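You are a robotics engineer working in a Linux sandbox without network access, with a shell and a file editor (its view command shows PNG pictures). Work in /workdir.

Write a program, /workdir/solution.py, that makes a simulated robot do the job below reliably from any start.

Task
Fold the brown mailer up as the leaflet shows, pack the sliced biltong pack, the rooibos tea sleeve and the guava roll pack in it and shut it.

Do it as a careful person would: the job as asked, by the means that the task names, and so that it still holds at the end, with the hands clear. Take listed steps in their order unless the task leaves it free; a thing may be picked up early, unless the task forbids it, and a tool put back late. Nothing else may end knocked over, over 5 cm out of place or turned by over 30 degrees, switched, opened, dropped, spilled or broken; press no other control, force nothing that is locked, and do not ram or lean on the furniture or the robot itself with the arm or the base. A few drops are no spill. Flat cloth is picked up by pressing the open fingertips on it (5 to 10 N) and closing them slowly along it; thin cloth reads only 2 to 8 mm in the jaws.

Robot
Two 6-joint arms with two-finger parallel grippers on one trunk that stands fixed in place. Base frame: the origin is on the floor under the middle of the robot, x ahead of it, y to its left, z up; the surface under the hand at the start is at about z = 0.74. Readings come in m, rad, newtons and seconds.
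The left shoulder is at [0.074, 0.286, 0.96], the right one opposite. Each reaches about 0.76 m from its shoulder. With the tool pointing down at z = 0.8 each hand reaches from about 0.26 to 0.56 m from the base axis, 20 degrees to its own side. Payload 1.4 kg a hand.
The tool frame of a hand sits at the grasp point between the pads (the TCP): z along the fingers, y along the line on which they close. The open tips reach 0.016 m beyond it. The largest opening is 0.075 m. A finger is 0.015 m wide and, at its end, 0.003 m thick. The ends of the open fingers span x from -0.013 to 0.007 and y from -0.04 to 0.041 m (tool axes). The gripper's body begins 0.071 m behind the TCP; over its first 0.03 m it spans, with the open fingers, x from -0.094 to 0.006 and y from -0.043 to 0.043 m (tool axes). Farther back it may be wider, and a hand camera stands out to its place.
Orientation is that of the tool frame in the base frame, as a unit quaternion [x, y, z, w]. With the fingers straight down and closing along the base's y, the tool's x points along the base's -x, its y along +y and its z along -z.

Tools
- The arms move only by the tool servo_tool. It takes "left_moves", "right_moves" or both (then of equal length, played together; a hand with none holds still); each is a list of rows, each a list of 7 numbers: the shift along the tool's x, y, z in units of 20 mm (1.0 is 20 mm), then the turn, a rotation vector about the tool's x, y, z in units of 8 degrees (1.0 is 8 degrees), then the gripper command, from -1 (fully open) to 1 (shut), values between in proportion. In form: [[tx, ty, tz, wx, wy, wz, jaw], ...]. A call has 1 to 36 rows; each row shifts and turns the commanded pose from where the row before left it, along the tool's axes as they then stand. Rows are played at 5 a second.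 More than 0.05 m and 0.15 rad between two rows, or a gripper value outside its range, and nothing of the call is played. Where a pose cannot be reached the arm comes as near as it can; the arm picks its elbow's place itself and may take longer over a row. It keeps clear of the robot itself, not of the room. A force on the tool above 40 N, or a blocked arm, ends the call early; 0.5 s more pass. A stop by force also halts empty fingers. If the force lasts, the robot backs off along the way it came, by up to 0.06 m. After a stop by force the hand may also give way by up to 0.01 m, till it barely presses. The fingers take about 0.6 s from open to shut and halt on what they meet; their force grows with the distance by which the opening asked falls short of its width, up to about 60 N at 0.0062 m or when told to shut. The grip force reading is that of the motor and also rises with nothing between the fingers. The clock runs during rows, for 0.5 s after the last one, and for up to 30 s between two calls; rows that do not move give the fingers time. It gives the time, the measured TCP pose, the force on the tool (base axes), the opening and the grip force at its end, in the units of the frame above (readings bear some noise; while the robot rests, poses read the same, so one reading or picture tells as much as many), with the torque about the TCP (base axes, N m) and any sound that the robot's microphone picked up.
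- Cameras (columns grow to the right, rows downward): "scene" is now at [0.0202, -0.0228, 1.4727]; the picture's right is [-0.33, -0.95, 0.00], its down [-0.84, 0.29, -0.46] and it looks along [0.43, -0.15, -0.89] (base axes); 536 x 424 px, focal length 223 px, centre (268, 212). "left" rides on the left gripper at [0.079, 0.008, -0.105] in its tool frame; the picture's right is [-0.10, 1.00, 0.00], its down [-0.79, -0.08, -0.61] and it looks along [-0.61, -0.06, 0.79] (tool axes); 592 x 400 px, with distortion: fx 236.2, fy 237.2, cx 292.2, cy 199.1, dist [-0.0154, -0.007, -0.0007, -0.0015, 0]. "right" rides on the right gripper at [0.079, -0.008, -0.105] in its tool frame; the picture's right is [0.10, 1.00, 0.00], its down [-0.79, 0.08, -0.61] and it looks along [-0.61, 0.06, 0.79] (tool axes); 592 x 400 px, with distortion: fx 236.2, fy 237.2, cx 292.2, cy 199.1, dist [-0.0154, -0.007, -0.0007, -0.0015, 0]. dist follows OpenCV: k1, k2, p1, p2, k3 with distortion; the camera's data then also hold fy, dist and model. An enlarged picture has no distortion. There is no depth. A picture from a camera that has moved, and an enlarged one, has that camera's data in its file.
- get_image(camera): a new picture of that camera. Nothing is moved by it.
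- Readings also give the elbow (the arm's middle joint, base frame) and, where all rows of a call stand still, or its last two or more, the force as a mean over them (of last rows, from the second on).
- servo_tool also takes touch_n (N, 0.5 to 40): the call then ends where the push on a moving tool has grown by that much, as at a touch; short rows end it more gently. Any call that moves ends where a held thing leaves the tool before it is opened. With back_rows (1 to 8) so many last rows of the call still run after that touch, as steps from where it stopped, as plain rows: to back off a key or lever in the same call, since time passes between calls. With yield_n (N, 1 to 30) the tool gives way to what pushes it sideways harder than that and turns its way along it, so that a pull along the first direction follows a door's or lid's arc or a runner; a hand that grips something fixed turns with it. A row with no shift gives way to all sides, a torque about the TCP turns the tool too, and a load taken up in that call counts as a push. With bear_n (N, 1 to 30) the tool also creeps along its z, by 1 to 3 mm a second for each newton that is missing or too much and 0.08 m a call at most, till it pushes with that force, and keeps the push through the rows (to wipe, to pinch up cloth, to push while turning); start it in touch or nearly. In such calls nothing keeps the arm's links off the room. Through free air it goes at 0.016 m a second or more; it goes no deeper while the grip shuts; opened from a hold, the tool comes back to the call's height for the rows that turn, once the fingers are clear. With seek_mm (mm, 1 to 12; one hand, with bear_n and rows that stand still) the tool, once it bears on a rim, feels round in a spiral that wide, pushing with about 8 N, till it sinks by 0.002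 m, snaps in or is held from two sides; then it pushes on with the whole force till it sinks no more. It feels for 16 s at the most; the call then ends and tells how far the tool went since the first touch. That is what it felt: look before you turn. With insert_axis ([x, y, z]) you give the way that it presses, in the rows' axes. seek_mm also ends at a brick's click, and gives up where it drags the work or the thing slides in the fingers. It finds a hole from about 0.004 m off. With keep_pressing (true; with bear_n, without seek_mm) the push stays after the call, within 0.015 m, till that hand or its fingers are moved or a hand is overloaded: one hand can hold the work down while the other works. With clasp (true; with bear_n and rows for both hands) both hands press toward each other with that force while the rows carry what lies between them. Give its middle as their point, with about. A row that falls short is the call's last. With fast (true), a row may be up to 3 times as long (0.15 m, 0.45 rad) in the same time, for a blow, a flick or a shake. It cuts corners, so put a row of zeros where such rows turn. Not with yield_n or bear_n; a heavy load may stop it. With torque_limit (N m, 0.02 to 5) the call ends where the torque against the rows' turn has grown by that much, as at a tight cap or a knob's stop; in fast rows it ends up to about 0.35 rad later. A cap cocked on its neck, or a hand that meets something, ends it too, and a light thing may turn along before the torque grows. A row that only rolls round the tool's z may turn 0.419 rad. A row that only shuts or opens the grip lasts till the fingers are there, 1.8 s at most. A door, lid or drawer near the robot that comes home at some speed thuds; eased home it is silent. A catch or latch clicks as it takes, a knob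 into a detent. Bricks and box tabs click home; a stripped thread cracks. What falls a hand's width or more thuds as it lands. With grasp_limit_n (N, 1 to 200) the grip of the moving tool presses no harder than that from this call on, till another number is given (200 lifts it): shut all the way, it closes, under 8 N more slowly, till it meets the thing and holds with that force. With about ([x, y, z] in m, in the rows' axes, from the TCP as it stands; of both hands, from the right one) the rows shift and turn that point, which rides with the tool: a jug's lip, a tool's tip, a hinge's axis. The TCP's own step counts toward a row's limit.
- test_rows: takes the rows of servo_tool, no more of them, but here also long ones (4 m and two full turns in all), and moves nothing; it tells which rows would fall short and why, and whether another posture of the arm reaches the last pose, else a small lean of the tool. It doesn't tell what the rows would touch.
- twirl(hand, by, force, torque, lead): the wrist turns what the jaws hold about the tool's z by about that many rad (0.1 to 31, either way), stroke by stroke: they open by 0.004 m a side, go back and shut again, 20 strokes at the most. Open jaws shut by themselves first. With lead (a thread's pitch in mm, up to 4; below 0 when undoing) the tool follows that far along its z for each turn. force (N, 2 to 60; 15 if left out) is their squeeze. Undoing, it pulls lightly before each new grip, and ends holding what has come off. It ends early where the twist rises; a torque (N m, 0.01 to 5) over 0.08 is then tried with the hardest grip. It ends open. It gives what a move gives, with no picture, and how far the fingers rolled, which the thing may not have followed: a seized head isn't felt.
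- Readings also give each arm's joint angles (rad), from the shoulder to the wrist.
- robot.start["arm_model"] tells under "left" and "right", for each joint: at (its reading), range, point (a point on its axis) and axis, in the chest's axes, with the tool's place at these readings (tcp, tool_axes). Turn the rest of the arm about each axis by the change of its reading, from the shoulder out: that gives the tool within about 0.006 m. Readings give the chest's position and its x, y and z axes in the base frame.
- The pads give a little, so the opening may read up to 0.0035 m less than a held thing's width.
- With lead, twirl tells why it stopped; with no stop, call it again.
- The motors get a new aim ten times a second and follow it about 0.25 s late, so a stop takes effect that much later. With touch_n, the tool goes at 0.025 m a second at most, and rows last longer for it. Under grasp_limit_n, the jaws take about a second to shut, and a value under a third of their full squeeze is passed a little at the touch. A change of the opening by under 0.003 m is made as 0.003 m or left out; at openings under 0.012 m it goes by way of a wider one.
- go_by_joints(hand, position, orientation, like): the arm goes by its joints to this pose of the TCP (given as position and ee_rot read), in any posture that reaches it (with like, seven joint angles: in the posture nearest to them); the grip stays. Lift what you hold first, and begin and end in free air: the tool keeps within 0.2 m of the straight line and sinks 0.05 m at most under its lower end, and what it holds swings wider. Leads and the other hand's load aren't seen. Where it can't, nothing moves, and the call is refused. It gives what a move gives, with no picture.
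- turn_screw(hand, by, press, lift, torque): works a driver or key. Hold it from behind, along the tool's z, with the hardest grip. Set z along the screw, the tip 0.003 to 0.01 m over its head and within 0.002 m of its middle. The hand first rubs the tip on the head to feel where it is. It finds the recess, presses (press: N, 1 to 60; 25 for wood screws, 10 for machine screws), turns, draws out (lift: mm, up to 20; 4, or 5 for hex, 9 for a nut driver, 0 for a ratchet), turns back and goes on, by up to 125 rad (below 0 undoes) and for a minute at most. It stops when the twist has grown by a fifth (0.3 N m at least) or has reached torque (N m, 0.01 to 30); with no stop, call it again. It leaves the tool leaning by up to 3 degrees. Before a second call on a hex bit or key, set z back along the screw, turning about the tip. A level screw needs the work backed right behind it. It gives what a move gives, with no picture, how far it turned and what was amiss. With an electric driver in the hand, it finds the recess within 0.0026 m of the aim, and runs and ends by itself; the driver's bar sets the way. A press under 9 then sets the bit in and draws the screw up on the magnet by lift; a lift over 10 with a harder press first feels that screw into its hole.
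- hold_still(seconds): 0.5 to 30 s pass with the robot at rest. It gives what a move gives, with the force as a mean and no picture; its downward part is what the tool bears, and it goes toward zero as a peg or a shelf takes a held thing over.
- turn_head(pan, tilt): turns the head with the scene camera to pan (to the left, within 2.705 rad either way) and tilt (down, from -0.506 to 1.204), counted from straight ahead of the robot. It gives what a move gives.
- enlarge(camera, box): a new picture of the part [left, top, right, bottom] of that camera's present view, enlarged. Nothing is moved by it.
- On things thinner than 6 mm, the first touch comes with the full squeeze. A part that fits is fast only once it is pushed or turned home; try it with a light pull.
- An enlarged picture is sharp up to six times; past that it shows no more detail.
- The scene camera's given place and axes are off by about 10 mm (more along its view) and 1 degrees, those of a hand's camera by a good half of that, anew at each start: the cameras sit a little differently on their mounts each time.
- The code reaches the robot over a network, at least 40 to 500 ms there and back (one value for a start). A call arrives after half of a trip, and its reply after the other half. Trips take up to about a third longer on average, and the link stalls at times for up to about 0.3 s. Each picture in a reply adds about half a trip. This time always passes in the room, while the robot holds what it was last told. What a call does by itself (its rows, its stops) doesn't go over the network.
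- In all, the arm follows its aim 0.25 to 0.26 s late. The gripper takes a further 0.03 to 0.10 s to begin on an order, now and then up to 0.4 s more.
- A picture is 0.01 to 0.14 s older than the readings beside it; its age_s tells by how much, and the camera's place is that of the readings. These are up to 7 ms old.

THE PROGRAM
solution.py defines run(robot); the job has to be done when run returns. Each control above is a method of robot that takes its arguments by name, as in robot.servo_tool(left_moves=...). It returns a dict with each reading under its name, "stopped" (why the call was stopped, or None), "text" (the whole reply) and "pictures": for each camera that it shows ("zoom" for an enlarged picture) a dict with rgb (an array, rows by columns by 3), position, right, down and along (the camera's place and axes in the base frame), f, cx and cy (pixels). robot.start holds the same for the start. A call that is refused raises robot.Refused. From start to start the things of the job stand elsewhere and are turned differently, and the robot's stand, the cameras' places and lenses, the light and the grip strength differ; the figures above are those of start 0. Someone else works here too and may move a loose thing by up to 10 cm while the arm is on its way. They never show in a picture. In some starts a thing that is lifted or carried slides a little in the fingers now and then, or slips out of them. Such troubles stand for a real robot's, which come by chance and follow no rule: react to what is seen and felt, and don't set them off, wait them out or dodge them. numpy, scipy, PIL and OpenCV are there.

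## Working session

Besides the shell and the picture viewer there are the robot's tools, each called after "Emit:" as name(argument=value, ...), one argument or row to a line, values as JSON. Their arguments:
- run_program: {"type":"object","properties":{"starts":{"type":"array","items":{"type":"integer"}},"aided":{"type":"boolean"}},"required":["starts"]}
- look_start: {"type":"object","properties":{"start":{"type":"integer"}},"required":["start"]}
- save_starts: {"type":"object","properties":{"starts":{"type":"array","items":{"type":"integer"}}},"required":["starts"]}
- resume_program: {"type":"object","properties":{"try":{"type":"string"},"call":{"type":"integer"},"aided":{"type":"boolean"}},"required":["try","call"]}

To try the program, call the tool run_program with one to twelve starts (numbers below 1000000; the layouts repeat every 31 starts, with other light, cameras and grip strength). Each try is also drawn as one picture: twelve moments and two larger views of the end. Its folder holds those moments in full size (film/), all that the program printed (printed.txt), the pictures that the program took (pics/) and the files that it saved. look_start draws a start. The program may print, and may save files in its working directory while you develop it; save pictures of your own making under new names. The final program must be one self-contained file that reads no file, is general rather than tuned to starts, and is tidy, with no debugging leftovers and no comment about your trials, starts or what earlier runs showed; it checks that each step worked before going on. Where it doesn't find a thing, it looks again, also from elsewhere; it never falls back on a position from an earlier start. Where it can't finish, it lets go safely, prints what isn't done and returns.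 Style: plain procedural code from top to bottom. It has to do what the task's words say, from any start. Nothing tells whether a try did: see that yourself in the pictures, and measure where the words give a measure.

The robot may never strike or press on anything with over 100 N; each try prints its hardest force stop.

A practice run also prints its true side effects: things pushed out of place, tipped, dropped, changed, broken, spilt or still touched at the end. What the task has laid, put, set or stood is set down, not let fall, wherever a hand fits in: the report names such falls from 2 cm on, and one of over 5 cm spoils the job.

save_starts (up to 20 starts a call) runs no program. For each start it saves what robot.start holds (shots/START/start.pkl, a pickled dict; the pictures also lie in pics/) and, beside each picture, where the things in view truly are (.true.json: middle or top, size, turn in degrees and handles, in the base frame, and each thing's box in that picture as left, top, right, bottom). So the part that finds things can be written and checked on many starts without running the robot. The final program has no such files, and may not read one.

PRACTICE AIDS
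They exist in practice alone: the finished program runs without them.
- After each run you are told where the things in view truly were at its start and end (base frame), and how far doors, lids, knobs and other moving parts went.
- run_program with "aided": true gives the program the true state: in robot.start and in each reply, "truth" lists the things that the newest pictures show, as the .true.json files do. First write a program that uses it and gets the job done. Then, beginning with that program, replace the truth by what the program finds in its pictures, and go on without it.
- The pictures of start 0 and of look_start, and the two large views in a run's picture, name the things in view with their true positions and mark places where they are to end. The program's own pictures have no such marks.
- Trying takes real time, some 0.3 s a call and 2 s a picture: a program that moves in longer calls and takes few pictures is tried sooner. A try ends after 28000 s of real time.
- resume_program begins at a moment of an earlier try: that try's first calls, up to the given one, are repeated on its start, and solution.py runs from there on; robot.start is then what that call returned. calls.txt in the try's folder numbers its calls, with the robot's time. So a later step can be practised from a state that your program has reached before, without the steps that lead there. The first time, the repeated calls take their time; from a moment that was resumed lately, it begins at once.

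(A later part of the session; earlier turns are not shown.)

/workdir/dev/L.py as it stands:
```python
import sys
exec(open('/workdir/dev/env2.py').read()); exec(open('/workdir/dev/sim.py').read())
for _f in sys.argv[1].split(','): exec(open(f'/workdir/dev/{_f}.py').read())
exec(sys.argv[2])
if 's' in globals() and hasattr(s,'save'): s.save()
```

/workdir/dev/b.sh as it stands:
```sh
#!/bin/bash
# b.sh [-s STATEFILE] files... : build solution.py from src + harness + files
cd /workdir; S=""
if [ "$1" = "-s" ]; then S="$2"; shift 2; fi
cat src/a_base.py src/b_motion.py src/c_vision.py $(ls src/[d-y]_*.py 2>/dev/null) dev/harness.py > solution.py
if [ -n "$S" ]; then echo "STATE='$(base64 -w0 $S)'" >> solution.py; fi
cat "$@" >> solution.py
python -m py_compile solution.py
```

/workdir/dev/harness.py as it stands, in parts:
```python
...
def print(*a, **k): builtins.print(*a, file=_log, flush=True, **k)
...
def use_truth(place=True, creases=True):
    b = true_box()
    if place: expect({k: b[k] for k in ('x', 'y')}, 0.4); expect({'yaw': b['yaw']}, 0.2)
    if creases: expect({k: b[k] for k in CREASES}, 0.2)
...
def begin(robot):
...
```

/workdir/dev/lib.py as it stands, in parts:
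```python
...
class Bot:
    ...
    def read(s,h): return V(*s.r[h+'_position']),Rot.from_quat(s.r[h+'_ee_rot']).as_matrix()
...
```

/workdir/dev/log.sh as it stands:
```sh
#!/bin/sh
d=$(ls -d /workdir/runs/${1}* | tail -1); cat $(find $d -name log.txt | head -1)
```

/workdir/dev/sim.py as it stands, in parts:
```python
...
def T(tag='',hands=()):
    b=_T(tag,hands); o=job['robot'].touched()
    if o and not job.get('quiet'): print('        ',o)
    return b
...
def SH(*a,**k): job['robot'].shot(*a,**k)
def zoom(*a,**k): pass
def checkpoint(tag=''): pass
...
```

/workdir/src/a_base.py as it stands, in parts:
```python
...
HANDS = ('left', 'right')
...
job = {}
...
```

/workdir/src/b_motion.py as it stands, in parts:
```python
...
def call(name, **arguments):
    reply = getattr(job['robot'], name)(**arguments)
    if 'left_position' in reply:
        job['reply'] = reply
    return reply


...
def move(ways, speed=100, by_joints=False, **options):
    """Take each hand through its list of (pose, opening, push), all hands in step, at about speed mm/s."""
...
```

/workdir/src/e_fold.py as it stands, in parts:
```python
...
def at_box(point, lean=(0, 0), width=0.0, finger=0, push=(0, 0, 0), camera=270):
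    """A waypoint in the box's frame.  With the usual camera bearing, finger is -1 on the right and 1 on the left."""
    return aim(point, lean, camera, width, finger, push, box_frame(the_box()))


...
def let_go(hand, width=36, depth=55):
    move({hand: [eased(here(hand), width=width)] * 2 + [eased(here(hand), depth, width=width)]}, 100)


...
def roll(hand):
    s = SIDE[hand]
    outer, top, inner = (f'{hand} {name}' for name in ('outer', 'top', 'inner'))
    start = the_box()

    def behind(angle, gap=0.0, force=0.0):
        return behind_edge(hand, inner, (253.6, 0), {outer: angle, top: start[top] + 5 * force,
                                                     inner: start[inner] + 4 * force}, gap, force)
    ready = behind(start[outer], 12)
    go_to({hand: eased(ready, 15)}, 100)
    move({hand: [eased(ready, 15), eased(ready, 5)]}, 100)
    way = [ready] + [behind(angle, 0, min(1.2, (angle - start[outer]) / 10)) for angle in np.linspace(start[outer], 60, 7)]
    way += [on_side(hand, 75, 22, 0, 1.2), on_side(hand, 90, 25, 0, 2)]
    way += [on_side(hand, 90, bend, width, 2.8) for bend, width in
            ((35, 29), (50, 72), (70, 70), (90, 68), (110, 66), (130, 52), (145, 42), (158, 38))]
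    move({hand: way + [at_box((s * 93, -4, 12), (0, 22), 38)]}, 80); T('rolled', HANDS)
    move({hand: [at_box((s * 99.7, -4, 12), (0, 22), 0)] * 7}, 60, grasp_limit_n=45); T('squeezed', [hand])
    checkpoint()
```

```bash
cd /workdir && python - <<'E'
import re
p='src/e_fold.py'; t=open(p).read()
i=t.index("    move({hand: way + [at_box((s * 93, -4, 12)")
t=t[:i]+'''    move({hand: way + [at_box((s * 93, 12, 15), (0, 35), 38)]}, 80); T('rolled', HANDS)
    move({hand: [at_box((s * 99.7, 12, 13), (0, 35), 0)] * 7}, 60, grasp_limit_n=20); T('squeezed', [hand]); SH(-20); SH(-90)
    move({hand: [at_box((s * 99.7, 12, 8), (0, 35), 0, push=(0, 0, -22))] * 2}, 40); T('pressed', [hand]); SH(-20)
    print(job['reply'].keys(), job['reply']['text'][-300:])
    move({hand: [at_box((s * 99.7, 12, 12), (0, 35), 0)]}, 80)
    checkpoint()
'''
open(p,'w').write(t)
E
cat dev/h4.py; cat dev/env2.py; python dev/L.py g2 "s=local(x=350,y=-5,sets={'front':90,'back':(45,20),'left front ear':88,'right front ear':88,'left back ear':90,'right back ear':90,'left top':14,'right top':14}); grip('left', on_back_ear('left', the_box()['back'], 53, 36)); turn_back_wall('left', 53, 90, (6, 12)); use_truth(); roll('right')" 2>&1 | tail; cat log.txt 2>/dev/null | tail -20
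```

```text
def run(robot):
    begin(robot); use_truth()
    start_side('right'); start_side('left'); checkpoint('sides')
    crease_front_wall(); checkpoint('front'); zoom((0,-30,30),90)
    fold_front_ears(); checkpoint('ears'); zoom((0,-30,30),90)
    raise_back_wall(); checkpoint('back'); zoom((0,-30,30),90)
import os,glob,json
_d=os.getcwd(); os.chdir('/tmp')
for _f in sorted(glob.glob('/workdir/src/[a-y]_*.py'))+['/workdir/dev/harness.py']: exec(compile(open(_f).read(),_f,'exec'))
os.chdir(_d); print=builtins.print
from PIL import Image
def load_view(d):
    v=d['view']; K=v['lens']; r=job.get('reply')
    pic={'rgb':v['rgb'],'f':K[0,0],'fy':K[1,1],'cx':K[0,2]+.5,'cy':K[1,2]+.5,'position':(0,0,0),'right':(1,0,0),'down':(0,1,0),'along':(0,0,1)}
    w=make_view('scene',pic); w.update(v); return w
  LIMIT 3 {'left': (np.float64(-2.9), array([-22.3,  83.5,  33.1,  85.2,  -9.8,  19.6]))}
[3] turned (349,-17,-89.3) front=90 back=17 Lt=14 Lfe=90 Lbe=93 Rt=14 Rfe=88 Rbe=90 | l tip[-128.8   22.     5. ] e[-16.9 -26.7 -23.9] F[2.9 4.5 2.1] w-0.0 | r tip[312.9 -22.7 190. ] e[0. 0. 0.] F[0. 0. 0.] w75.0
         L:finger>Lfrontear:1 L:pad>Louter:4 L:tip>Louter:13 L:tip>table:13
[7] rolled (350,-16,-88.7) front=90 back=17 Lt=14 Lfe=91 Lbe=90 Ro=88 Rt=89 Ri=66 Rfe=89 Rbe=90 | l tip[-127.9   20.6    5. ] e[-17.3 -28.2 -23.9] F[1.6 2.3 2.8] w0.0 | r tip[86.4  9.8 17.2] e[-7.1 -0.4  2.2] F[-0.8 -0.5  5.6] w38.2
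         L:finger>Lfrontear:0 L:tip>Louter:8 Rfrontear>Rinner:18 Router>Rfrontear:2 R:pad>Rinner:7 R:pad>Router:3 R:tip>Rinner:12
[8] squeezed (351,-16,-88.8) front=90 back=17 Lt=14 Lfe=92 Lbe=90 Ro=89 Rt=80 Ri=100 Rfe=90 Rbe=89 | r tip[100.4  10.1  16. ] e[-0.4  1.   2.9] F[-1.8  1.3  1.5] w9.5
         floor>Rinner:18 L:finger>Lfrontear:0 L:tip>Louter:9 Rfrontear>Rinner:7 Rinner>Rfrontear:1 Router>Rfrontear:1 R:pad>Rinner:20 R:pad>Router:21
[9] pressed (351,-16,-88.8) front=90 back=17 Lt=14 Lfe=91 Lbe=90 Ro=89 Rt=97 Ri=84 Rfe=90 Rbe=90 | r tip[100.5  10.7  12. ] e[-0.4  1.5  3.9] F[ 0.2 -2.4 29.6] w9.5
         L:tip>Louter:4 Rfrontear>Rinner:7 Rinner>Rfrontear:1 Router>Rfrontear:1 R:pad>Rinner:20 R:pad>Router:21
dict_keys(['stopped', 'text', 'clock', 'pictures', 'left_position', 'left_ee_rot', 'left_width', 'left_contact_force', 'left_moment', 'left_joint angles', 'left_gripper_force', 'right_position', 'right_ee_rot', 'right_width', 'right_contact_force', 'right_moment', 'right_joint angles', 'right_gripper_force']) 
```

```bash
cd /workdir && cat > dev/h5.py <<'E'
def run(robot):
    begin(robot); use_truth()
    roll('right')
    let_go('right', 30, 85); T('free', HANDS)
    zoom((95,0,40),30)
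    checkpoint()
E
dev/b.sh -s runs/039_start29/state093.pkl dev/h5.py; ls runs/039_start29
```

```text
calls.txt
film
film.png
log.txt
pics
printed.txt
solution.py
state085.pkl
state093.pkl
state104.pkl
```

Emit:
resume_program(
  try="039_start29",
  call=93,
  aided=true,
)

```text
start 29: the program ran to its end; ended at 264 s after 8 calls; force stops 0; side effects: home parcel left back ear is still touched; home parcel right inner is still touched; home parcel lid is still touched; picture: runs/047_start29/film.png
truly, at the start (base frame, m): brown mailer middle [0.405, -0.014, 0.741], turned -89.0 degrees; sliced biltong pack middle [0.619, 0.365, 0.748], turned -82.0 degrees; brown mailer inside top [0.409, -0.014, 0.743], turned -89.0 degrees; rooibos tea sleeve middle [0.627, -0.298, 0.749], turned 152.0 degrees; guava roll pack middle [0.371, -0.407, 0.748], turned -63.0 degrees; brown mailer left front ear middle [0.306, 0.111, 0.741], turned to -0.0 degrees (shut 90.0, open 0.0); brown mailer left outer wall middle [0.402, 0.126, 0.741], turned to 0.0 degrees (shut 90.0, open 0.0); brown mailer left wall top middle [0.401, 0.165, 0.741], turned to 0.0 degrees (shut 90.0, open 0.0); brown mailer right front ear middle [0.312, -0.144, 0.741], turned to -0.0 degrees (shut 90.0, open 0.0); brown mailer front wall middle [0.308, -0.017, 0.741], turned to 0.0 degrees (shut 90.0, open 0.0); brown mailer left inner wall middle [0.4, 0.205, 0.741], turned to 0.0 degrees (shut 90.0, open 0.0); brown mailer right outer wall middle [0.409, -0.154, 0.741], turned to -0.0 degrees (shut 90.0, open 0.0); brown mailer right wall top middle [0.41, -0.194, 0.741], turned to 0.0 degrees (shut 90.0, open 0.0); brown mailer left back ear middle [0.499, 0.116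, 0.741], turned to 0.0 degrees (shut 90.0, open 0.0); brown mailer right inner wall middle [0.411, -0.233, 0.741], turned to 0.0 degrees (shut 90.0, open 0.0); brown mailer back wall middle [0.504, -0.012, 0.741], turned to -0.0 degrees (shut 90.0, open 0.0)
truly, at the end (base frame, m): brown mailer middle [0.345, -0.004, 0.742], turned -93.0 degrees; sliced biltong pack middle [0.619, 0.365, 0.748], turned -82.0 degrees; brown mailer inside top [0.349, -0.004, 0.743], turned -93.0 degrees; rooibos tea sleeve middle [0.627, -0.298, 0.749], turned 152.0 degrees; guava roll pack middle [0.371, -0.407, 0.748], turned -63.0 degrees; brown mailer left back ear middle [0.384, 0.093, 0.777], turned to 92.9 degrees (shut 90.0, open 0.0); brown mailer right inner wall middle [0.341, -0.094, 0.818], turned to 48.0 degrees (shut 90.0, open 0.0); brown mailer right wall top middle [0.339, -0.132, 0.812], turned to 58.6 degrees (shut 90.0, open 0.0); brown mailer right front ear middle [0.306, -0.103, 0.778], turned to 87.6 degrees (shut 90.0, open 0.0); brown mailer left front ear middle [0.316, 0.098, 0.777], turned to 88.1 degrees (shut 90.0, open 0.0); brown mailer left outer wall middle [0.352, 0.136, 0.742], turned to 0.4 degrees (shut 90.0, open 0.0); brown mailer right outer wall middle [0.34, -0.121, 0.776], turned to 68.1 degrees (shut 90.0, open 0.0); brown mailer right back ear middle [0.374, -0.106, 0.777], turned to 89.1 degrees (shut 90.0, open 0.0); brown mailer left wall top middle [0.354, 0.176, 0.743], turned to 13.5 degrees (shut 90.0, open 0.0); brown mailer left lid wing middle [0.421, 0.112, 0.874], turned to -0.4 degrees (shut 90.0, open 0.0); brown mailer back wall middle [0.407, -0.007, 0.778], turned to 89.6 degrees (shut 90.0, open 0.0)
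truly, parts that move: brown mailer left front ear turns from 90 (shut) to 0 (open) degrees: -0 at the start, -0 to 88.2 on the way, 88.1 at the end; brown mailer left outer wall turns from 90 (shut) to 0 (open) degrees: 0 at the start, 0 to 0.4 on the way, 0.4 at the end; brown mailer left wall top turns from 90 (shut) to 0 (open) degrees: 0 at the start, 0 to 13.5 on the way, 13.5 at the end; brown mailer right front ear turns from 90 (shut) to 0 (open) degrees: -0 at the start, -0 to 89.5 on the way, 87.6 at the end; brown mailer front wall turns from 90 (shut) to 0 (open) degrees: 0 at the start, 0 to 88.5 on the way, 88.5 at the end; brown mailer left inner wall turns from 90 (shut) to 0 (open) degrees: 0 at the start, 0 to 2.3 on the way, 2.3 at the end; brown mailer right outer wall turns from 90 (shut) to 0 (open) degrees: -0 at the start, -0 to 89.3 on the way, 68.1 at the end; brown mailer right wall top turns from 90 (shut) to 0 (open) degrees: 0 at the start, 0 to 98.1 on the way, 58.6 at the end
```

```bash
cd /workdir && dev/log.sh 047
```

```text
[96] rolled (350,-6,-89.8) front=88 back=89 lid=-6 Lt=14 Li=2 Lfe=88 Lbe=90 Ro=89 Rt=98 Ri=55 Rfe=90 Rbe=90 | l tip[-99.4  33.8  34.4] e[ 1.3 -5.5  4.6] F[-1.3 -2.  12.9] w2.1 | r tip[86.8 13.5 18.7] e[-5.7  1.4  3.6] F[-0.2  0.8  2.3] w38.5
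[97] squeezed (350,-6,-89.8) front=88 back=90 lid=-6 Lt=14 Li=2 Lfe=88 Lbe=90 Ro=89 Rt=92 Ri=72 Rfe=90 Rbe=90 | r tip[93.2 14.7 16.3] e[-6.   2.5  3.1] F[-1.6  1.2  0.1] w25.5
[98] pressed (350,-6,-90.0) front=88 back=90 lid=-6 Lt=14 Li=2 Lfe=88 Lbe=90 Ro=89 Rt=88 Ri=77 Rfe=90 Rbe=90 | r tip[99.  12.8 12.1] e[-0.4  0.2  4. ] F[ 3.7 -7.6 30.5] w24.4
dict_keys(['stopped', 'text', 'clock', 'left_position', 'left_ee_rot', 'left_contact_force', 'left_moment', 'left_width', 'left_gripper_force', 'left_joint angles', 'left_elbow', 'right_position', 'right_ee_rot', 'right_contact_force', 'right_moment', 'right_width', 'right_gripper_force', 'right_joint angles', 'right_elbow', "right joints allow a turn about the tool's z of", 'chest position', 'chest axes', 'head pan, tilt', 'truth', 'pictures']) t angles: [0.627, 0.503, 0.0, 2.262, -0.009, 1.895, 0.531]
right_elbow: [0.1789, -0.2131, 1.1911]
right joints allow a turn about the tool's z of: [1.571, -2.793]
chest position: [-0.0006, 0.0, 0.96]
chest axes: [[1.0, 0.0, 0.0007], [0.0, 1.0, 0.0], [-0.0007, 0.0, 1.0]]
head pan, tilt: [-0.002, 1.1]
== checkpoint 99  t=261
[100] free (345,-4,-92.8) front=88 back=90 lid=-6 Lt=14 Li=2 Lfe=88 Lbe=93 Ro=68 Rt=59 Ri=48 Rfe=88 Rbe=89 | l tip[-98.5  34.4  34.4] e[ 2.4 -4.7  4.6] F[ 0.2 -1.1 12.4] w2.1 | r tip[103.8 -23.3  81.6] e[ 0.6  2.8 -0.2] F[-0.5  1.5 -0.8] w30.2
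== checkpoint 101  t=263
```

```bash
cd /workdir && python - <<'E'
import re
p='src/e_fold.py'; t=open(p).read()
i=t.index("    move({hand: way + [at_box((s * 93, 12, 15)")
t=t[:i]+'''    move({hand: way + [at_box((s * 93, 12, 15), (0, 35), 38)]}, 80); T('rolled', HANDS)
    move({hand: [at_box((s * 99.7, 12, 14), (0, 35), 0)] * 7}, 60, grasp_limit_n=45); T('squeezed', [hand]); SH(-20); SH(-90)
    move({hand: [at_box((s * 99.7, 12, 12), (0, 35), 0, push=(0, 0, -28))] * 2}, 40); T('pressed', [hand]); SH(-20)
    move({hand: [at_box((s * 99.7, 12, 12), (0, 35), 16, push=(0, 0, -28))] * 3}, 40); T('opened', [hand]); SH(-20)
    move({hand: [at_box((s * 99.7, 12, 16), (0, 35), 30)]}, 80); T('eased', [hand])
'''
open(p,'w').write(t)
E
dev/b.sh -s runs/039_start29/state093.pkl dev/h5.py
```

```text
(no output)
```

Emit:
resume_program(
  try="039_start29",
  call=93,
  aided=true,
)

```text
start 29: the program ran to its end; ended at 263 s after 9 calls; force stops 1, the hardest at 40 N; side effects: home parcel left back ear is still touched; home parcel right inner is still touched; home parcel lid is still touched; picture: runs/048_start29/film.png
truly, at the start (base frame, m): brown mailer middle [0.405, -0.014, 0.741], turned -89.0 degrees; sliced biltong pack middle [0.619, 0.365, 0.748], turned -82.0 degrees; brown mailer inside top [0.409, -0.014, 0.743], turned -89.0 degrees; rooibos tea sleeve middle [0.627, -0.298, 0.749], turned 152.0 degrees; guava roll pack middle [0.371, -0.407, 0.748], turned -63.0 degrees; brown mailer left front ear middle [0.306, 0.111, 0.741], turned to -0.0 degrees (shut 90.0, open 0.0); brown mailer left outer wall middle [0.402, 0.126, 0.741], turned to 0.0 degrees (shut 90.0, open 0.0); brown mailer left wall top middle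 [0.401, 0.165, 0.741], turned to 0.0 degrees (shut 90.0, open 0.0); brown mailer right front ear middle [0.312, -0.144, 0.741], turned to -0.0 degrees (shut 90.0, open 0.0); brown mailer front wall middle [0.308, -0.017, 0.741], turned to 0.0 degrees (shut 90.0, open 0.0); brown mailer left inner wall middle [0.4, 0.205, 0.741], turned to 0.0 degrees (shut 90.0, open 0.0); brown mailer right outer wall middle [0.409, -0.154, 0.741], turned to -0.0 degrees (shut 90.0, open 0.0); brown mailer right wall top middle [0.41, -0.194, 0.741], turned to 0.0 degrees (shut 90.0, open 0.0); brown mailer left back ear middle [0.499, 0.116, 0.741], turned to 0.0 degrees (shut 90.0, open 0.0); brown mailer right inner wall middle [0.411, -0.233, 0.741], turned to 0.0 degrees (shut 90.0, open 0.0); brown mailer back wall middle [0.504, -0.012, 0.741], turned to -0.0 degrees (shut 90.0, open 0.0)
truly, at the end (base frame, m): brown mailer middle [0.348, -0.006, 0.742], turned -92.0 degrees; sliced biltong pack middle [0.619, 0.365, 0.748], turned -82.0 degrees; brown mailer inside top [0.352, -0.006, 0.744], turned -92.0 degrees; rooibos tea sleeve middle [0.627, -0.298, 0.749], turned 152.0 degrees; guava roll pack middle [0.371, -0.407, 0.748], turned -63.0 degrees; brown mailer left back ear middle [0.385, 0.092, 0.777], turned to 92.0 degrees (shut 90.0, open 0.0); brown mailer right inner wall middle [0.344, -0.11, 0.816], turned to 62.6 degrees (shut 90.0, open 0.0); brown mailer right front ear middle [0.31, -0.106, 0.779], turned to 87.1 degrees (shut 90.0, open 0.0); brown mailer right wall top middle [0.343, -0.147, 0.808], turned to 52.3 degrees (shut 90.0, open 0.0); brown mailer left front ear middle [0.316, 0.096, 0.777], turned to 88.1 degrees (shut 90.0, open 0.0);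 brown mailer left outer wall middle [0.352, 0.134, 0.742], turned to 0.6 degrees (shut 90.0, open 0.0); brown mailer right outer wall middle [0.344, -0.129, 0.774], turned to 57.0 degrees (shut 90.0, open 0.0); brown mailer right back ear middle [0.378, -0.107, 0.779], turned to 89.1 degrees (shut 90.0, open 0.0); brown mailer left wall top middle [0.353, 0.174, 0.743], turned to 13.5 degrees (shut 90.0, open 0.0); brown mailer left lid wing middle [0.421, 0.112, 0.874], turned to -0.4 degrees (shut 90.0, open 0.0); brown mailer back wall middle [0.409, -0.008, 0.779], turned to 89.6 degrees (shut 90.0, open 0.0)
truly, parts that move: brown mailer left front ear turns from 90 (shut) to 0 (open) degrees: -0 at the start, -0 to 88.2 on the way, 88.1 at the end; brown mailer left outer wall turns from 90 (shut) to 0 (open) degrees: 0 at the start, 0 to 0.6 on the way, 0.6 at the end; brown mailer left wall top turns from 90 (shut) to 0 (open) degrees: 0 at the start, 0 to 13.5 on the way, 13.5 at the end; brown mailer right front ear turns from 90 (shut) to 0 (open) degrees: -0 at the start, -0 to 90.1 on the way, 87.1 at the end; brown mailer front wall turns from 90 (shut) to 0 (open) degrees: 0 at the start, 0 to 88.5 on the way, 88.5 at the end; brown mailer left inner wall turns from 90 (shut) to 0 (open) degrees: 0 at the start, 0 to 2.3 on the way, 2.3 at the end; brown mailer right outer wall turns from 90 (shut) to 0 (open) degrees: -0 at the start, -0 to 90.4 on the way, 57 at the end; brown mailer right wall top turns from 90 (shut) to 0 (open) degrees: 0 at the start, 0 to 98.1 on the way, 52.3 at the end
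```

```bash
cd /workdir && dev/log.sh 048
```

```text
[96] rolled (350,-6,-89.8) front=88 back=89 lid=-6 Lt=14 Li=2 Lfe=88 Lbe=90 Ro=89 Rt=98 Ri=55 Rfe=90 Rbe=90 | l tip[-99.3  33.8  34.4] e[ 1.4 -5.5  4.6] F[-1.2 -2.1 13. ] w2.1 | r tip[86.7 12.9 19. ] e[-5.8  0.9  4. ] F[0.  0.9 2.3] w38.5
[97] squeezed (351,-5,-89.7) front=88 back=90 lid=-6 Lt=14 Li=2 Lfe=88 Lbe=90 Ro=90 Rt=70 Ri=110 Rfe=90 Rbe=90 | r tip[99.8 12.4 18. ] e[-0.8  1.3  3.8] F[-1.4  0.2  2.6] w8.6
  ![98] None ["right hand out of reach, approached as far as the arm can: row 7 (row 7: the arm would meet the robot's body; short by 0.005 m and 0.017 rad)"]
[98] pressed (351,-5,-89.7) front=88 back=90 lid=-6 Lt=14 Li=2 Lfe=88 Lbe=90 Ro=90 Rt=71 Ri=110 Rfe=90 Rbe=90 | r tip[107.   10.1  14.8] e[0. 0. 0.] F[ 3.3 -6.5 33.1] w8.6
  ![99] None ["right hand out of reach, approached as far as the arm can: row 1 (row 1: the arm would meet the robot's body; short by 0.022 m and 0.07 rad)"]
[99] opened (351,-5,-89.7) front=88 back=90 lid=-6 Lt=14 Li=2 Lfe=88 Lbe=90 Ro=90 Rt=71 Ri=109 Rfe=90 Rbe=90 | r tip[107.   10.1  14.9] e[0. 0. 0.] F[ 2.8 -6.7 31.2] w8.6
  ![100] stopped in row 1 (right hand): the force on the tool passed its limit at 40 N (the readings are from after the stop); the commanded pose is now the measured one []
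[100] eased (352,-6,-89.4) front=88 back=90 lid=-6 Lt=14 Li=2 Lfe=88 Lbe=90 Ro=90 Rt=69 Ri=110 Rfe=90 Rbe=90 | r tip[95.2 12.7 16.4] e[0. 0. 0.] F[ 1.9 -1.3  6.5] w28.1
[101] free (348,-6,-91.9) tilt(1, 1) front=88 back=90 lid=-6 Lt=14 Li=2 Lfe=88 Lbe=92 Ro=58 Rt=52 Ri=62 Rfe=88 Rbe=89 | l tip[-99.5  35.1  36.4] e[ 2.3 -0.   0.3] F[-0.6 -0.2  1.4] w2.1 | r tip[106.1 -32.2  81.3] e[ 7.6 -2.2 -3.2] F[-0.7  0.8 -0.8] w29.9
== checkpoint 102  t=263
```

```bash
cd /workdir && python - <<'E'
import re
p='src/e_fold.py'; t=open(p).read()
i=t.index("    move({hand: way + [at_box((s * 93, 12, 15)")
t=t[:i]+'''    move({hand: way + [at_box((s * 93, -4, 14), (0, 22), 38)]}, 80); T('rolled', HANDS)
    move({hand: [at_box((s * 99.7, -4, 14), (0, 22), 0)] * 7}, 60, grasp_limit_n=45); T('squeezed', [hand])
    call('servo_tool', **{hand + '_moves': [[0, 0, 0, 0, 0, 0, 1 - 8.3 / 37.5]] * 4}); job[hand]['width'] = 8.3; T('relaxed', [hand]); print(job['reply']['right_gripper_force'])
    move({hand: [at_box((s * 99.7, -4, 7), (0, 22), 8.3, push=(0, 0, -5))] * 2}, 20); T('slid', [hand])
    move({hand: [at_box((s * 99.7, -4, 12), (0, 22), 24)] * 2}, 40); T('opened', [hand])
    move({hand: [at_box((s * 99.7, -12, 95), (0, 20), 24), at_box((s * 98, -12, 92), (0, 20), 0)]}, 100); T('up', [hand])
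    for f in (8, 15, 22):
        move({hand: [at_box((s * 98, -12, 76), (0, 20), 0, push=(0, 0, -f))] * 2}, 60); T('press', [hand])
    move({hand: [at_box((s * 98, -12, 95), (0, 20), 0)]}, 100); T('off', [hand])
'''
open(p,'w').write(t)
E
cat > dev/h5.py <<'E'
def run(robot):
    begin(robot); use_truth()
    roll('right')
    zoom((95,0,40),30)
    checkpoint()
E
dev/b.sh -s runs/039_start29/state093.pkl dev/h5.py
```

```text
(no output)
```

Emit:
resume_program(
  try="039_start29",
  call=93,
  aided=true,
)

```text
start 29: the program ran to its end; ended at 270 s after 13 calls; force stops 0; side effects: home parcel left back ear is still touched; home parcel lid is still touched; picture: runs/049_start29/film.png
truly, at the start (base frame, m): brown mailer middle [0.405, -0.014, 0.741], turned -89.0 degrees; sliced biltong pack middle [0.619, 0.365, 0.748], turned -82.0 degrees; brown mailer inside top [0.409, -0.014, 0.743], turned -89.0 degrees; rooibos tea sleeve middle [0.627, -0.298, 0.749], turned 152.0 degrees; guava roll pack middle [0.371, -0.407, 0.748], turned -63.0 degrees; brown mailer left front ear middle [0.306, 0.111, 0.741], turned to -0.0 degrees (shut 90.0, open 0.0); brown mailer left outer wall middle [0.402, 0.126, 0.741], turned to 0.0 degrees (shut 90.0, open 0.0); brown mailer left wall top middle [0.401, 0.165, 0.741], turned to 0.0 degrees (shut 90.0, open 0.0); brown mailer right front ear middle [0.312, -0.144, 0.741], turned to -0.0 degrees (shut 90.0, open 0.0); brown mailer front wall middle [0.308, -0.017, 0.741], turned to 0.0 degrees (shut 90.0, open 0.0); brown mailer left inner wall middle [0.4, 0.205, 0.741], turned to 0.0 degrees (shut 90.0, open 0.0); brown mailer right outer wall middle [0.409, -0.154, 0.741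], turned to -0.0 degrees (shut 90.0, open 0.0); brown mailer right wall top middle [0.41, -0.194, 0.741], turned to 0.0 degrees (shut 90.0, open 0.0); brown mailer left back ear middle [0.499, 0.116, 0.741], turned to 0.0 degrees (shut 90.0, open 0.0); brown mailer right inner wall middle [0.411, -0.233, 0.741], turned to 0.0 degrees (shut 90.0, open 0.0); brown mailer back wall middle [0.504, -0.012, 0.741], turned to -0.0 degrees (shut 90.0, open 0.0)
truly, at the end (base frame, m): brown mailer middle [0.35, -0.005, 0.742], turned -90.0 degrees; sliced biltong pack middle [0.619, 0.365, 0.748], turned -82.0 degrees; brown mailer inside top [0.354, -0.005, 0.743], turned -90.0 degrees; rooibos tea sleeve middle [0.627, -0.298, 0.749], turned 152.0 degrees; guava roll pack middle [0.371, -0.407, 0.748], turned -63.0 degrees; brown mailer left back ear middle [0.385, 0.094, 0.777], turned to 90.9 degrees (shut 90.0, open 0.0); brown mailer right wall top middle [0.349, -0.105, 0.815], turned to 89.7 degrees (shut 90.0, open 0.0); brown mailer left front ear middle [0.315, 0.096, 0.778], turned to 88.1 degrees (shut 90.0, open 0.0); brown mailer left outer wall middle [0.35, 0.135, 0.742], turned to 0.1 degrees (shut 90.0, open 0.0); brown mailer right inner wall middle [0.349, -0.102, 0.779], turned to 89.7 degrees (shut 90.0, open 0.0); brown mailer right outer wall middle [0.349, -0.109, 0.778], turned to 89.6 degrees (shut 90.0, open 0.0); brown mailer right front ear middle [0.314, -0.105, 0.778], turned to 89.5 degrees (shut 90.0, open 0.0); brown mailer right back ear middle [0.384, -0.106, 0.777], turned to 89.5 degrees (shut 90.0, open 0.0); brown mailer right lid wing middle [0.418, -0.125, 0.874], turned to -0.4 degrees (shut 90.0, open 0.0); brown mailer left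 wall top middle [0.351, 0.174, 0.742], turned to 13.5 degrees (shut 90.0, open 0.0); brown mailer left lid wing middle [0.42, 0.114, 0.874], turned to -0.4 degrees (shut 90.0, open 0.0)
truly, parts that move: brown mailer left front ear turns from 90 (shut) to 0 (open) degrees: -0 at the start, -0 to 88.2 on the way, 88.1 at the end; brown mailer left outer wall turns from 90 (shut) to 0 (open) degrees: 0 at the start, 0 to 0.1 on the way, 0.1 at the end; brown mailer left wall top turns from 90 (shut) to 0 (open) degrees: 0 at the start, 0 to 13.5 on the way, 13.5 at the end; brown mailer right front ear turns from 90 (shut) to 0 (open) degrees: -0 at the start, -0 to 90 on the way, 89.5 at the end; brown mailer front wall turns from 90 (shut) to 0 (open) degrees: 0 at the start, 0 to 88.5 on the way, 88.5 at the end; brown mailer left inner wall turns from 90 (shut) to 0 (open) degrees: 0 at the start, 0 to 2.3 on the way, 2.3 at the end; brown mailer right outer wall turns from 90 (shut) to 0 (open) degrees: -0 at the start, -0 to 90.3 on the way, 89.6 at the end; brown mailer right wall top turns from 90 (shut) to 0 (open) degrees: 0 at the start, 0 to 98.1 on the way, 89.7 at the end
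```

```bash
cd /workdir && dev/log.sh 049
```

```text
[96] rolled (350,-6,-89.7) front=88 back=89 lid=-6 Lt=14 Li=2 Lfe=88 Lbe=90 Ro=89 Rt=98 Ri=54 Rfe=90 Rbe=90 | l tip[-99.3  33.8  34.4] e[ 1.4 -5.5  4.6] F[-0.6 -2.  12.3] w2.1 | r tip[86.   0.7 20.2] e[-6.5  4.4  6.1] F[ 1.5 -0.7  2.7] w38.5
[97] squeezed (349,-5,-90.3) front=88 back=88 lid=-6 Lt=14 Li=2 Lfe=88 Lbe=91 Ro=90 Rt=74 Ri=106 Rfe=90 Rbe=90 | r tip[100.    1.1  19.7] e[-0.6  2.8  5.6] F[-0.5  1.7  2.1] w8.6
[98] relaxed (349,-5,-90.3) front=88 back=88 lid=-6 Lt=14 Li=2 Lfe=88 Lbe=91 Ro=90 Rt=74 Ri=106 Rfe=90 Rbe=90 | r tip[100.    1.2  19.8] e[-0.6  2.9  5.7] F[-1.1  1.3  1.5] w8.6
41.3
[99] slid (349,-5,-90.3) front=88 back=88 lid=-6 Lt=14 Li=2 Lfe=88 Lbe=91 Ro=90 Rt=75 Ri=106 Rfe=90 Rbe=90 | r tip[101.2   1.2  20.4] e[ 0.6  2.9 13.3] F[ 1.3 -3.8 17.3] w8.6
[100] opened (349,-5,-90.3) front=88 back=88 lid=-6 Lt=14 Li=2 Lfe=88 Lbe=91 Ro=90 Rt=75 Ri=104 Rfe=90 Rbe=90 | r tip[103.6   0.1  10.1] e[ 2.9  2.1 -1.9] F[-1.4 -0.5 -0.9] w24.4
[101] up (349,-5,-90.0) front=88 back=88 lid=-6 Lt=14 Li=2 Lfe=88 Lbe=91 Ro=90 Rt=76 Ri=103 Rfe=90 Rbe=90 | r tip[ 98.9 -11.6  89.2] e[-0.  -1.2 -2.9] F[-0.1 -0.1 -0.5] w0.0
  ![102] None ['heard: click, click']
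[102] press (349,-5,-90.0) front=88 back=88 lid=-6 Lt=14 Li=2 Lfe=88 Lbe=91 Ro=90 Rt=81 Ri=99 Rfe=90 Rbe=90 | r tip[100.1 -16.3  76.4] e[ 1.1 -5.7  0.4] F[ 2.  -0.6 12.8] w0.0
[103] press (349,-5,-90.0) front=88 back=88 lid=-6 Lt=14 Li=2 Lfe=88 Lbe=91 Ro=90 Rt=85 Ri=95 Rfe=90 Rbe=90 | r tip[101.4 -15.8  76.1] e[ 2.3 -5.1  0.2] F[ 2.4 -3.  20.3] w0.0
[104] press (349,-5,-90.0) front=88 back=88 lid=-6 Lt=14 Li=2 Lfe=88 Lbe=91 Ro=90 Rt=90 Ri=90 Rfe=90 Rbe=90 | r tip[101.9 -16.8  73.9] e[ 2.7 -6.  -2. ] F[ 2.1 -3.2 27.2] w0.0
[105] off (349,-5,-90.0) front=88 back=88 lid=-6 Lt=14 Li=2 Lfe=88 Lbe=91 Ro=90 Rt=90 Ri=90 Rfe=90 Rbe=90 | r tip[ 99.1 -12.4  95.9] e[ 0.2 -2.   0.9] F[ 0.3 -0.6 -2.3] w0.0
== checkpoint 106  t=269
```

```bash
cd /workdir && python - <<'E'
import re
p='src/e_fold.py'; t=open(p).read()
i=t.index("    move({hand: way + [at_box((s * 93, -4, 14)")
t=t[:i]+'''    def astride(height, width, down=0):
        return at_box((s * 99.7, 6, height), (0, 31), width, push=(0, 0, -down))
    move({hand: way + [at_box((s * 93, 6, 14), (0, 31), 38)]}, 80); T('rolled', HANDS)
    move({hand: [astride(14, 0)] * 7}, 60, grasp_limit_n=45); T('squeezed', [hand])
    move({hand: [astride(14, 13)] * 3}, 60); T('eased', [hand])
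    move({hand: [astride(14, 0)] * 7}, 60, grasp_limit_n=9); T('light', [hand]); print(job['reply']['right_gripper_force'])
    move({hand: [astride(4, 0, 4), astride(4, 0, 12), astride(4, 0, 12)]}, 30); T('slid', [hand])
    move({hand: [astride(12, 0), astride(12, 24), astride(12, 24)]}, 60); T('opened', [hand])
    move({hand: [at_box((s * 99.7, -12, 95), (0, 20), 24), at_box((s * 98, -12, 92), (0, 20), 0)]}, 100); T('up', [hand])
    move({hand: [at_box((s * 98, -12, 76), (0, 20), 0, push=(0, 0, -22))] * 2}, 60); T('press', [hand])
    move({hand: [at_box((s * 98, -12, 95), (0, 20), 0)]}, 100); T('off', [hand])
'''
open(p,'w').write(t)
E
dev/b.sh -s runs/039_start29/state093.pkl dev/h5.py
```

```text
(no output)
```

Emit:
resume_program(
  try="039_start29",
  call=93,
  aided=true,
)

```text
start 29: the program ran to its end; ended at 271 s after 12 calls; force stops 0; side effects: home parcel left back ear is still touched; home parcel lid is still touched; picture: runs/050_start29/film.png
truly, at the start (base frame, m): brown mailer middle [0.405, -0.014, 0.741], turned -89.0 degrees; sliced biltong pack middle [0.619, 0.365, 0.748], turned -82.0 degrees; brown mailer inside top [0.409, -0.014, 0.743], turned -89.0 degrees; rooibos tea sleeve middle [0.627, -0.298, 0.749], turned 152.0 degrees; guava roll pack middle [0.371, -0.407, 0.748], turned -63.0 degrees; brown mailer left front ear middle [0.306, 0.111, 0.741], turned to -0.0 degrees (shut 90.0, open 0.0); brown mailer left outer wall middle [0.402, 0.126, 0.741], turned to 0.0 degrees (shut 90.0, open 0.0); brown mailer left wall top middle [0.401, 0.165, 0.741], turned to 0.0 degrees (shut 90.0, open 0.0); brown mailer right front ear middle [0.312, -0.144, 0.741], turned to -0.0 degrees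 (shut 90.0, open 0.0); brown mailer front wall middle [0.308, -0.017, 0.741], turned to 0.0 degrees (shut 90.0, open 0.0); brown mailer left inner wall middle [0.4, 0.205, 0.741], turned to 0.0 degrees (shut 90.0, open 0.0); brown mailer right outer wall middle [0.409, -0.154, 0.741], turned to -0.0 degrees (shut 90.0, open 0.0); brown mailer right wall top middle [0.41, -0.194, 0.741], turned to 0.0 degrees (shut 90.0, open 0.0); brown mailer left back ear middle [0.499, 0.116, 0.741], turned to 0.0 degrees (shut 90.0, open 0.0); brown mailer right inner wall middle [0.411, -0.233, 0.741], turned to 0.0 degrees (shut 90.0, open 0.0); brown mailer back wall middle [0.504, -0.012, 0.741], turned to -0.0 degrees (shut 90.0, open 0.0)
truly, at the end (base frame, m): brown mailer middle [0.349, -0.005, 0.742], turned -91.0 degrees; sliced biltong pack middle [0.619, 0.365, 0.748], turned -82.0 degrees; brown mailer inside top [0.353, -0.005, 0.743], turned -91.0 degrees; rooibos tea sleeve middle [0.627, -0.298, 0.749], turned 152.0 degrees; guava roll pack middle [0.371, -0.407, 0.748], turned -63.0 degrees; brown mailer left back ear middle [0.385, 0.094, 0.777], turned to 91.7 degrees (shut 90.0, open 0.0); brown mailer right inner wall middle [0.346, -0.119, 0.812], turned to 64.6 degrees (shut 90.0, open 0.0); brown mailer left front ear middle [0.315, 0.097, 0.778], turned to 88.1 degrees (shut 90.0, open 0.0); brown mailer left outer wall middle [0.352, 0.135, 0.742], turned to 0.4 degrees (shut 90.0, open 0.0); brown mailer right wall top middle [0.346, -0.155, 0.801], turned to 51.9 degrees (shut 90.0, open 0.0); brown mailer right front ear middle [0.311, -0.105, 0.778], turned to 87.0 degrees (shut 90.0, open 0.0); brown mailer right outer wall middle [0.346,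 -0.132, 0.769], turned to 49.6 degrees (shut 90.0, open 0.0); brown mailer right back ear middle [0.381, -0.106, 0.777], turned to 89.1 degrees (shut 90.0, open 0.0); brown mailer right lid wing middle [0.415, -0.125, 0.874], turned to -0.6 degrees (shut 90.0, open 0.0); brown mailer left wall top middle [0.352, 0.175, 0.743], turned to 13.5 degrees (shut 90.0, open 0.0); brown mailer left lid wing middle [0.42, 0.113, 0.874], turned to -0.4 degrees (shut 90.0, open 0.0)
truly, parts that move: brown mailer left front ear turns from 90 (shut) to 0 (open) degrees: -0 at the start, -0 to 88.2 on the way, 88.1 at the end; brown mailer left outer wall turns from 90 (shut) to 0 (open) degrees: 0 at the start, 0 to 0.4 on the way, 0.4 at the end; brown mailer left wall top turns from 90 (shut) to 0 (open) degrees: 0 at the start, 0 to 13.5 on the way, 13.5 at the end; brown mailer right front ear turns from 90 (shut) to 0 (open) degrees: -0 at the start, -0 to 89.7 on the way, 87 at the end; brown mailer front wall turns from 90 (shut) to 0 (open) degrees: 0 at the start, 0 to 88.5 on the way, 88.5 at the end; brown mailer left inner wall turns from 90 (shut) to 0 (open) degrees: 0 at the start, 0 to 2.3 on the way, 2.3 at the end; brown mailer right outer wall turns from 90 (shut) to 0 (open) degrees: -0 at the start, -0 to 90.1 on the way, 49.6 at the end; brown mailer right wall top turns from 90 (shut) to 0 (open) degrees: 0 at the start, 0 to 98.1 on the way, 51.9 at the end
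```

```bash
cd /workdir && dev/log.sh 050
```

```text
[96] rolled (350,-6,-89.8) front=88 back=89 lid=-6 Lt=14 Li=2 Lfe=88 Lbe=90 Ro=89 Rt=98 Ri=55 Rfe=90 Rbe=90 | l tip[-99.4  33.8  34.4] e[ 1.3 -5.5  4.6] F[-0.6 -2.4 13.3] w2.1 | r tip[86.1  6.7 18.7] e[-6.4  0.6  4.7] F[0.2 1.1 1.4] w38.5
[97] squeezed (350,-5,-90.0) front=88 back=90 lid=-6 Lt=14 Li=2 Lfe=88 Lbe=90 Ro=90 Rt=71 Ri=110 Rfe=90 Rbe=90 | r tip[99.8  7.3 18.2] e[-0.8  0.7  4.1] F[-0.4 -0.3  0.9] w8.6
[98] eased (350,-5,-90.0) front=88 back=90 lid=-6 Lt=14 Li=2 Lfe=88 Lbe=91 Ro=90 Rt=69 Ri=110 Rfe=90 Rbe=90 | r tip[99.4  8.1 18.4] e[-1.1  1.5  4.3] F[ 0.5  0.1 -0.3] w12.5
[99] light (350,-5,-90.0) front=88 back=90 lid=-6 Lt=14 Li=2 Lfe=88 Lbe=91 Ro=90 Rt=69 Ri=110 Rfe=90 Rbe=90 | r tip[99.8  8.1 18.4] e[-0.7  1.5  4.3] F[-0.9  0.   0.8] w10.1
6.2
[100] slid (350,-5,-90.0) front=88 back=90 lid=-6 Lt=14 Li=2 Lfe=88 Lbe=91 Ro=90 Rt=69 Ri=110 Rfe=90 Rbe=90 | r tip[102.    9.4  13. ] e[1.3 2.7 8.9] F[ 4.2 -5.  23.5] w10.1
[101] opened (350,-5,-90.0) front=88 back=90 lid=-6 Lt=14 Li=2 Lfe=88 Lbe=91 Ro=90 Rt=70 Ri=102 Rfe=90 Rbe=90 | r tip[99.7 10.7 12.6] e[-0.9  3.9  0.4] F[ 0.8 -0.6 -0.6] w24.2
[102] up (349,-5,-91.0) front=88 back=90 lid=-6 Lt=14 Li=2 Lfe=88 Lbe=92 Ro=51 Rt=51 Ri=64 Rfe=87 Rbe=89 | r tip[ 96.7 -11.3  90. ] e[-2.4 -2.6 -2.1] F[ 0.5 -0.2  0.6] w0.0
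[103] press (349,-5,-91.0) front=88 back=90 lid=-6 Lt=14 Li=2 Lfe=88 Lbe=92 Ro=50 Rt=53 Ri=66 Rfe=89 Rbe=89 | r tip[103.8 -18.1  73.7] e[ 4.3 -8.8 -2.2] F[ 0.8 -2.7 26.1] w0.0
[104] off (349,-5,-91.0) front=88 back=90 lid=-6 Lt=14 Li=2 Lfe=88 Lbe=92 Ro=50 Rt=52 Ri=65 Rfe=87 Rbe=89 | r tip[ 99.2 -11.1  94.5] e[ 0.1 -2.4 -0.6] F[ 1.1 -0.6 -1.7] w0.0
== checkpoint 105  t=271
```

```bash
cd /workdir && python - <<'E'
import re
p='src/e_fold.py'; t=open(p).read()
i=t.index("    def astride(")
t=t[:i]+'''    def astride(height, width, down=0):
        return at_box((s * 99.7, 2, height), (0, 26), width, push=(0, 0, -down))
    move({hand: way + [at_box((s * 93, 2, 13), (0, 26), 38)]}, 80); T('rolled', HANDS)
    move({hand: [astride(13, 0)] * 7}, 60, grasp_limit_n=50); T('squeezed', [hand])
    move({hand: [astride(13, 14)] * 3}, 60); T('eased', [hand])
    move({hand: [astride(13, 0)] * 7}, 60, grasp_limit_n=17); T('light', [hand]); print(job['reply']['right_gripper_force'])
    move({hand: [astride(6, 0, 8), astride(6, 0, 20), astride(6, 0, 20)]}, 30); T('slid', [hand])
    move({hand: [astride(12, 0), astride(12, 24), astride(12, 24)]}, 60); T('opened', [hand])
    move({hand: [at_box((s * 99.7, -12, 95), (0, 20), 24), at_box((s * 98, -12, 92), (0, 20), 0)]}, 100); T('up', [hand])
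'''
open(p,'w').write(t)
E
dev/b.sh -s runs/039_start29/state093.pkl dev/h5.py
```

```text
(no output)
```

Emit:
resume_program(
  try="039_start29",
  call=93,
  aided=true,
)

```text
start 29: the program ran to its end; ended at 268 s after 10 calls; force stops 0; side effects: home parcel left back ear is still touched; home parcel lid is still touched; picture: runs/051_start29/film.png
truly, at the start (base frame, m): brown mailer middle [0.405, -0.014, 0.741], turned -89.0 degrees; sliced biltong pack middle [0.619, 0.365, 0.748], turned -82.0 degrees; brown mailer inside top [0.409, -0.014, 0.743], turned -89.0 degrees; rooibos tea sleeve middle [0.627, -0.298, 0.749], turned 152.0 degrees; guava roll pack middle [0.371, -0.407, 0.748], turned -63.0 degrees; brown mailer left front ear middle [0.306, 0.111, 0.741], turned to -0.0 degrees (shut 90.0, open 0.0); brown mailer left outer wall middle [0.402, 0.126, 0.741], turned to 0.0 degrees (shut 90.0, open 0.0); brown mailer left wall top middle [0.401, 0.165, 0.741], turned to 0.0 degrees (shut 90.0, open 0.0); brown mailer right front ear middle [0.312, -0.144, 0.741], turned to -0.0 degrees (shut 90.0, open 0.0); brown mailer front wall middle [0.308, -0.017, 0.741], turned to 0.0 degrees (shut 90.0, open 0.0); brown mailer left inner wall middle [0.4, 0.205, 0.741], turned to 0.0 degrees (shut 90.0, open 0.0); brown mailer right outer wall middle [0.409, -0.154, 0.741], turned to -0.0 degrees (shut 90.0, open 0.0); brown mailer right wall top middle [0.41, -0.194, 0.741], turned to 0.0 degrees (shut 90.0, open 0.0); brown mailer left back ear middle [0.499, 0.116, 0.741], turned to 0.0 degrees (shut 90.0, open 0.0); brown mailer right inner wall middle [0.411, -0.233, 0.741], turned to 0.0 degrees (shut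 90.0, open 0.0); brown mailer back wall middle [0.504, -0.012, 0.741], turned to -0.0 degrees (shut 90.0, open 0.0)
truly, at the end (base frame, m): brown mailer middle [0.35, -0.005, 0.742], turned -90.0 degrees; sliced biltong pack middle [0.619, 0.365, 0.748], turned -82.0 degrees; brown mailer inside top [0.354, -0.005, 0.743], turned -90.0 degrees; rooibos tea sleeve middle [0.627, -0.298, 0.749], turned 152.0 degrees; guava roll pack middle [0.371, -0.407, 0.748], turned -63.0 degrees; brown mailer left back ear middle [0.384, 0.095, 0.777], turned to 90.8 degrees (shut 90.0, open 0.0); brown mailer right wall top middle [0.35, -0.105, 0.815], turned to 81.9 degrees (shut 90.0, open 0.0); brown mailer left front ear middle [0.316, 0.096, 0.778], turned to 88.1 degrees (shut 90.0, open 0.0); brown mailer left outer wall middle [0.351, 0.135, 0.742], turned to 0.1 degrees (shut 90.0, open 0.0); brown mailer right inner wall middle [0.35, -0.101, 0.779], turned to 97.4 degrees (shut 90.0, open 0.0); brown mailer right front ear middle [0.315, -0.105, 0.778], turned to 89.5 degrees (shut 90.0, open 0.0); brown mailer right outer wall middle [0.35, -0.108, 0.778], turned to 89.7 degrees (shut 90.0, open 0.0); brown mailer right back ear middle [0.384, -0.105, 0.777], turned to 89.6 degrees (shut 90.0, open 0.0); brown mailer right lid wing middle [0.419, -0.124, 0.874], turned to -0.6 degrees (shut 90.0, open 0.0); brown mailer left wall top middle [0.351, 0.175, 0.742], turned to 13.5 degrees (shut 90.0, open 0.0); brown mailer left lid wing middle [0.419, 0.115, 0.874], turned to -0.4 degrees (shut 90.0, open 0.0)
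truly, parts that move: brown mailer left front ear turns from 90 (shut) to 0 (open) degrees: -0 at the start, -0 to 88.2 on the way, 88.1 at the end; brown mailer left outer wall turns from 90 (shut) to 0 (open) degrees: 0 at the start, 0 to 0.1 on the way, 0.1 at the end; brown mailer left wall top turns from 90 (shut) to 0 (open) degrees: 0 at the start, 0 to 13.5 on the way, 13.5 at the end; brown mailer right front ear turns from 90 (shut) to 0 (open) degrees: -0 at the start, -0 to 89.6 on the way, 89.5 at the end; brown mailer front wall turns from 90 (shut) to 0 (open) degrees: 0 at the start, 0 to 88.5 on the way, 88.5 at the end; brown mailer left inner wall turns from 90 (shut) to 0 (open) degrees: 0 at the start, 0 to 2.3 on the way, 2.3 at the end; brown mailer right outer wall turns from 90 (shut) to 0 (open) degrees: -0 at the start, -0 to 90 on the way, 89.7 at the end; brown mailer right wall top turns from 90 (shut) to 0 (open) degrees: 0 at the start, 0 to 98.1 on the way, 81.9 at the end
```

```bash
cd /workdir && dev/log.sh 051
```

```text
[96] rolled (350,-6,-89.8) front=88 back=89 lid=-6 Lt=14 Li=2 Lfe=88 Lbe=90 Ro=89 Rt=98 Ri=55 Rfe=90 Rbe=90 | l tip[-99.4  33.8  34.4] e[ 1.3 -5.5  4.6] F[-0.7 -2.1 13.1] w2.1 | r tip[86.1  4.2 17.9] e[-6.4  2.   4.8] F[1.  0.2 3.3] w38.5
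[97] squeezed (350,-5,-90.0) front=88 back=90 lid=-6 Lt=14 Li=2 Lfe=88 Lbe=91 Ro=90 Rt=70 Ri=110 Rfe=90 Rbe=90 | r tip[99.4  4.2 17.2] e[-1.2  1.5  4.1] F[-1.1  0.4  2.6] w8.6
[98] eased (350,-5,-90.0) front=88 back=90 lid=-6 Lt=14 Li=2 Lfe=88 Lbe=91 Ro=90 Rt=69 Ri=110 Rfe=90 Rbe=90 | r tip[99.8  4.3 17.2] e[-0.8  1.6  4.1] F[-1.   0.1 -0.2] w14.6
[99] light (350,-5,-90.0) front=88 back=90 lid=-6 Lt=14 Li=2 Lfe=88 Lbe=91 Ro=90 Rt=70 Ri=110 Rfe=90 Rbe=90 | r tip[99.7  4.3 17.3] e[-0.9  1.6  4.1] F[0.3 0.8 0.2] w9.1
11.3
  ![100] None ['heard: click, click']
[100] slid (350,-5,-90.0) front=88 back=90 lid=-6 Lt=14 Li=2 Lfe=88 Lbe=91 Ro=90 Rt=82 Ri=98 Rfe=90 Rbe=90 | r tip[103.6   5.5   8. ] e[2.8 2.7 1.9] F[ 0.8 -2.7 25.3] w9.1
[101] opened (350,-5,-90.0) front=88 back=90 lid=-6 Lt=14 Li=2 Lfe=88 Lbe=91 Ro=90 Rt=82 Ri=97 Rfe=90 Rbe=90 | r tip[100.5   6.1  10.4] e[-0.2  3.4 -1.8] F[-0.4  0.6 -2. ] w24.2
[102] up (350,-5,-90.0) front=88 back=90 lid=-6 Lt=14 Li=2 Lfe=88 Lbe=91 Ro=90 Rt=82 Ri=97 Rfe=90 Rbe=90 | r tip[ 97.1 -14.1  90.4] e[-1.8 -2.7 -1.6] F[ 0.5 -0.7  0.6] w8.3
== checkpoint 103  t=267
```

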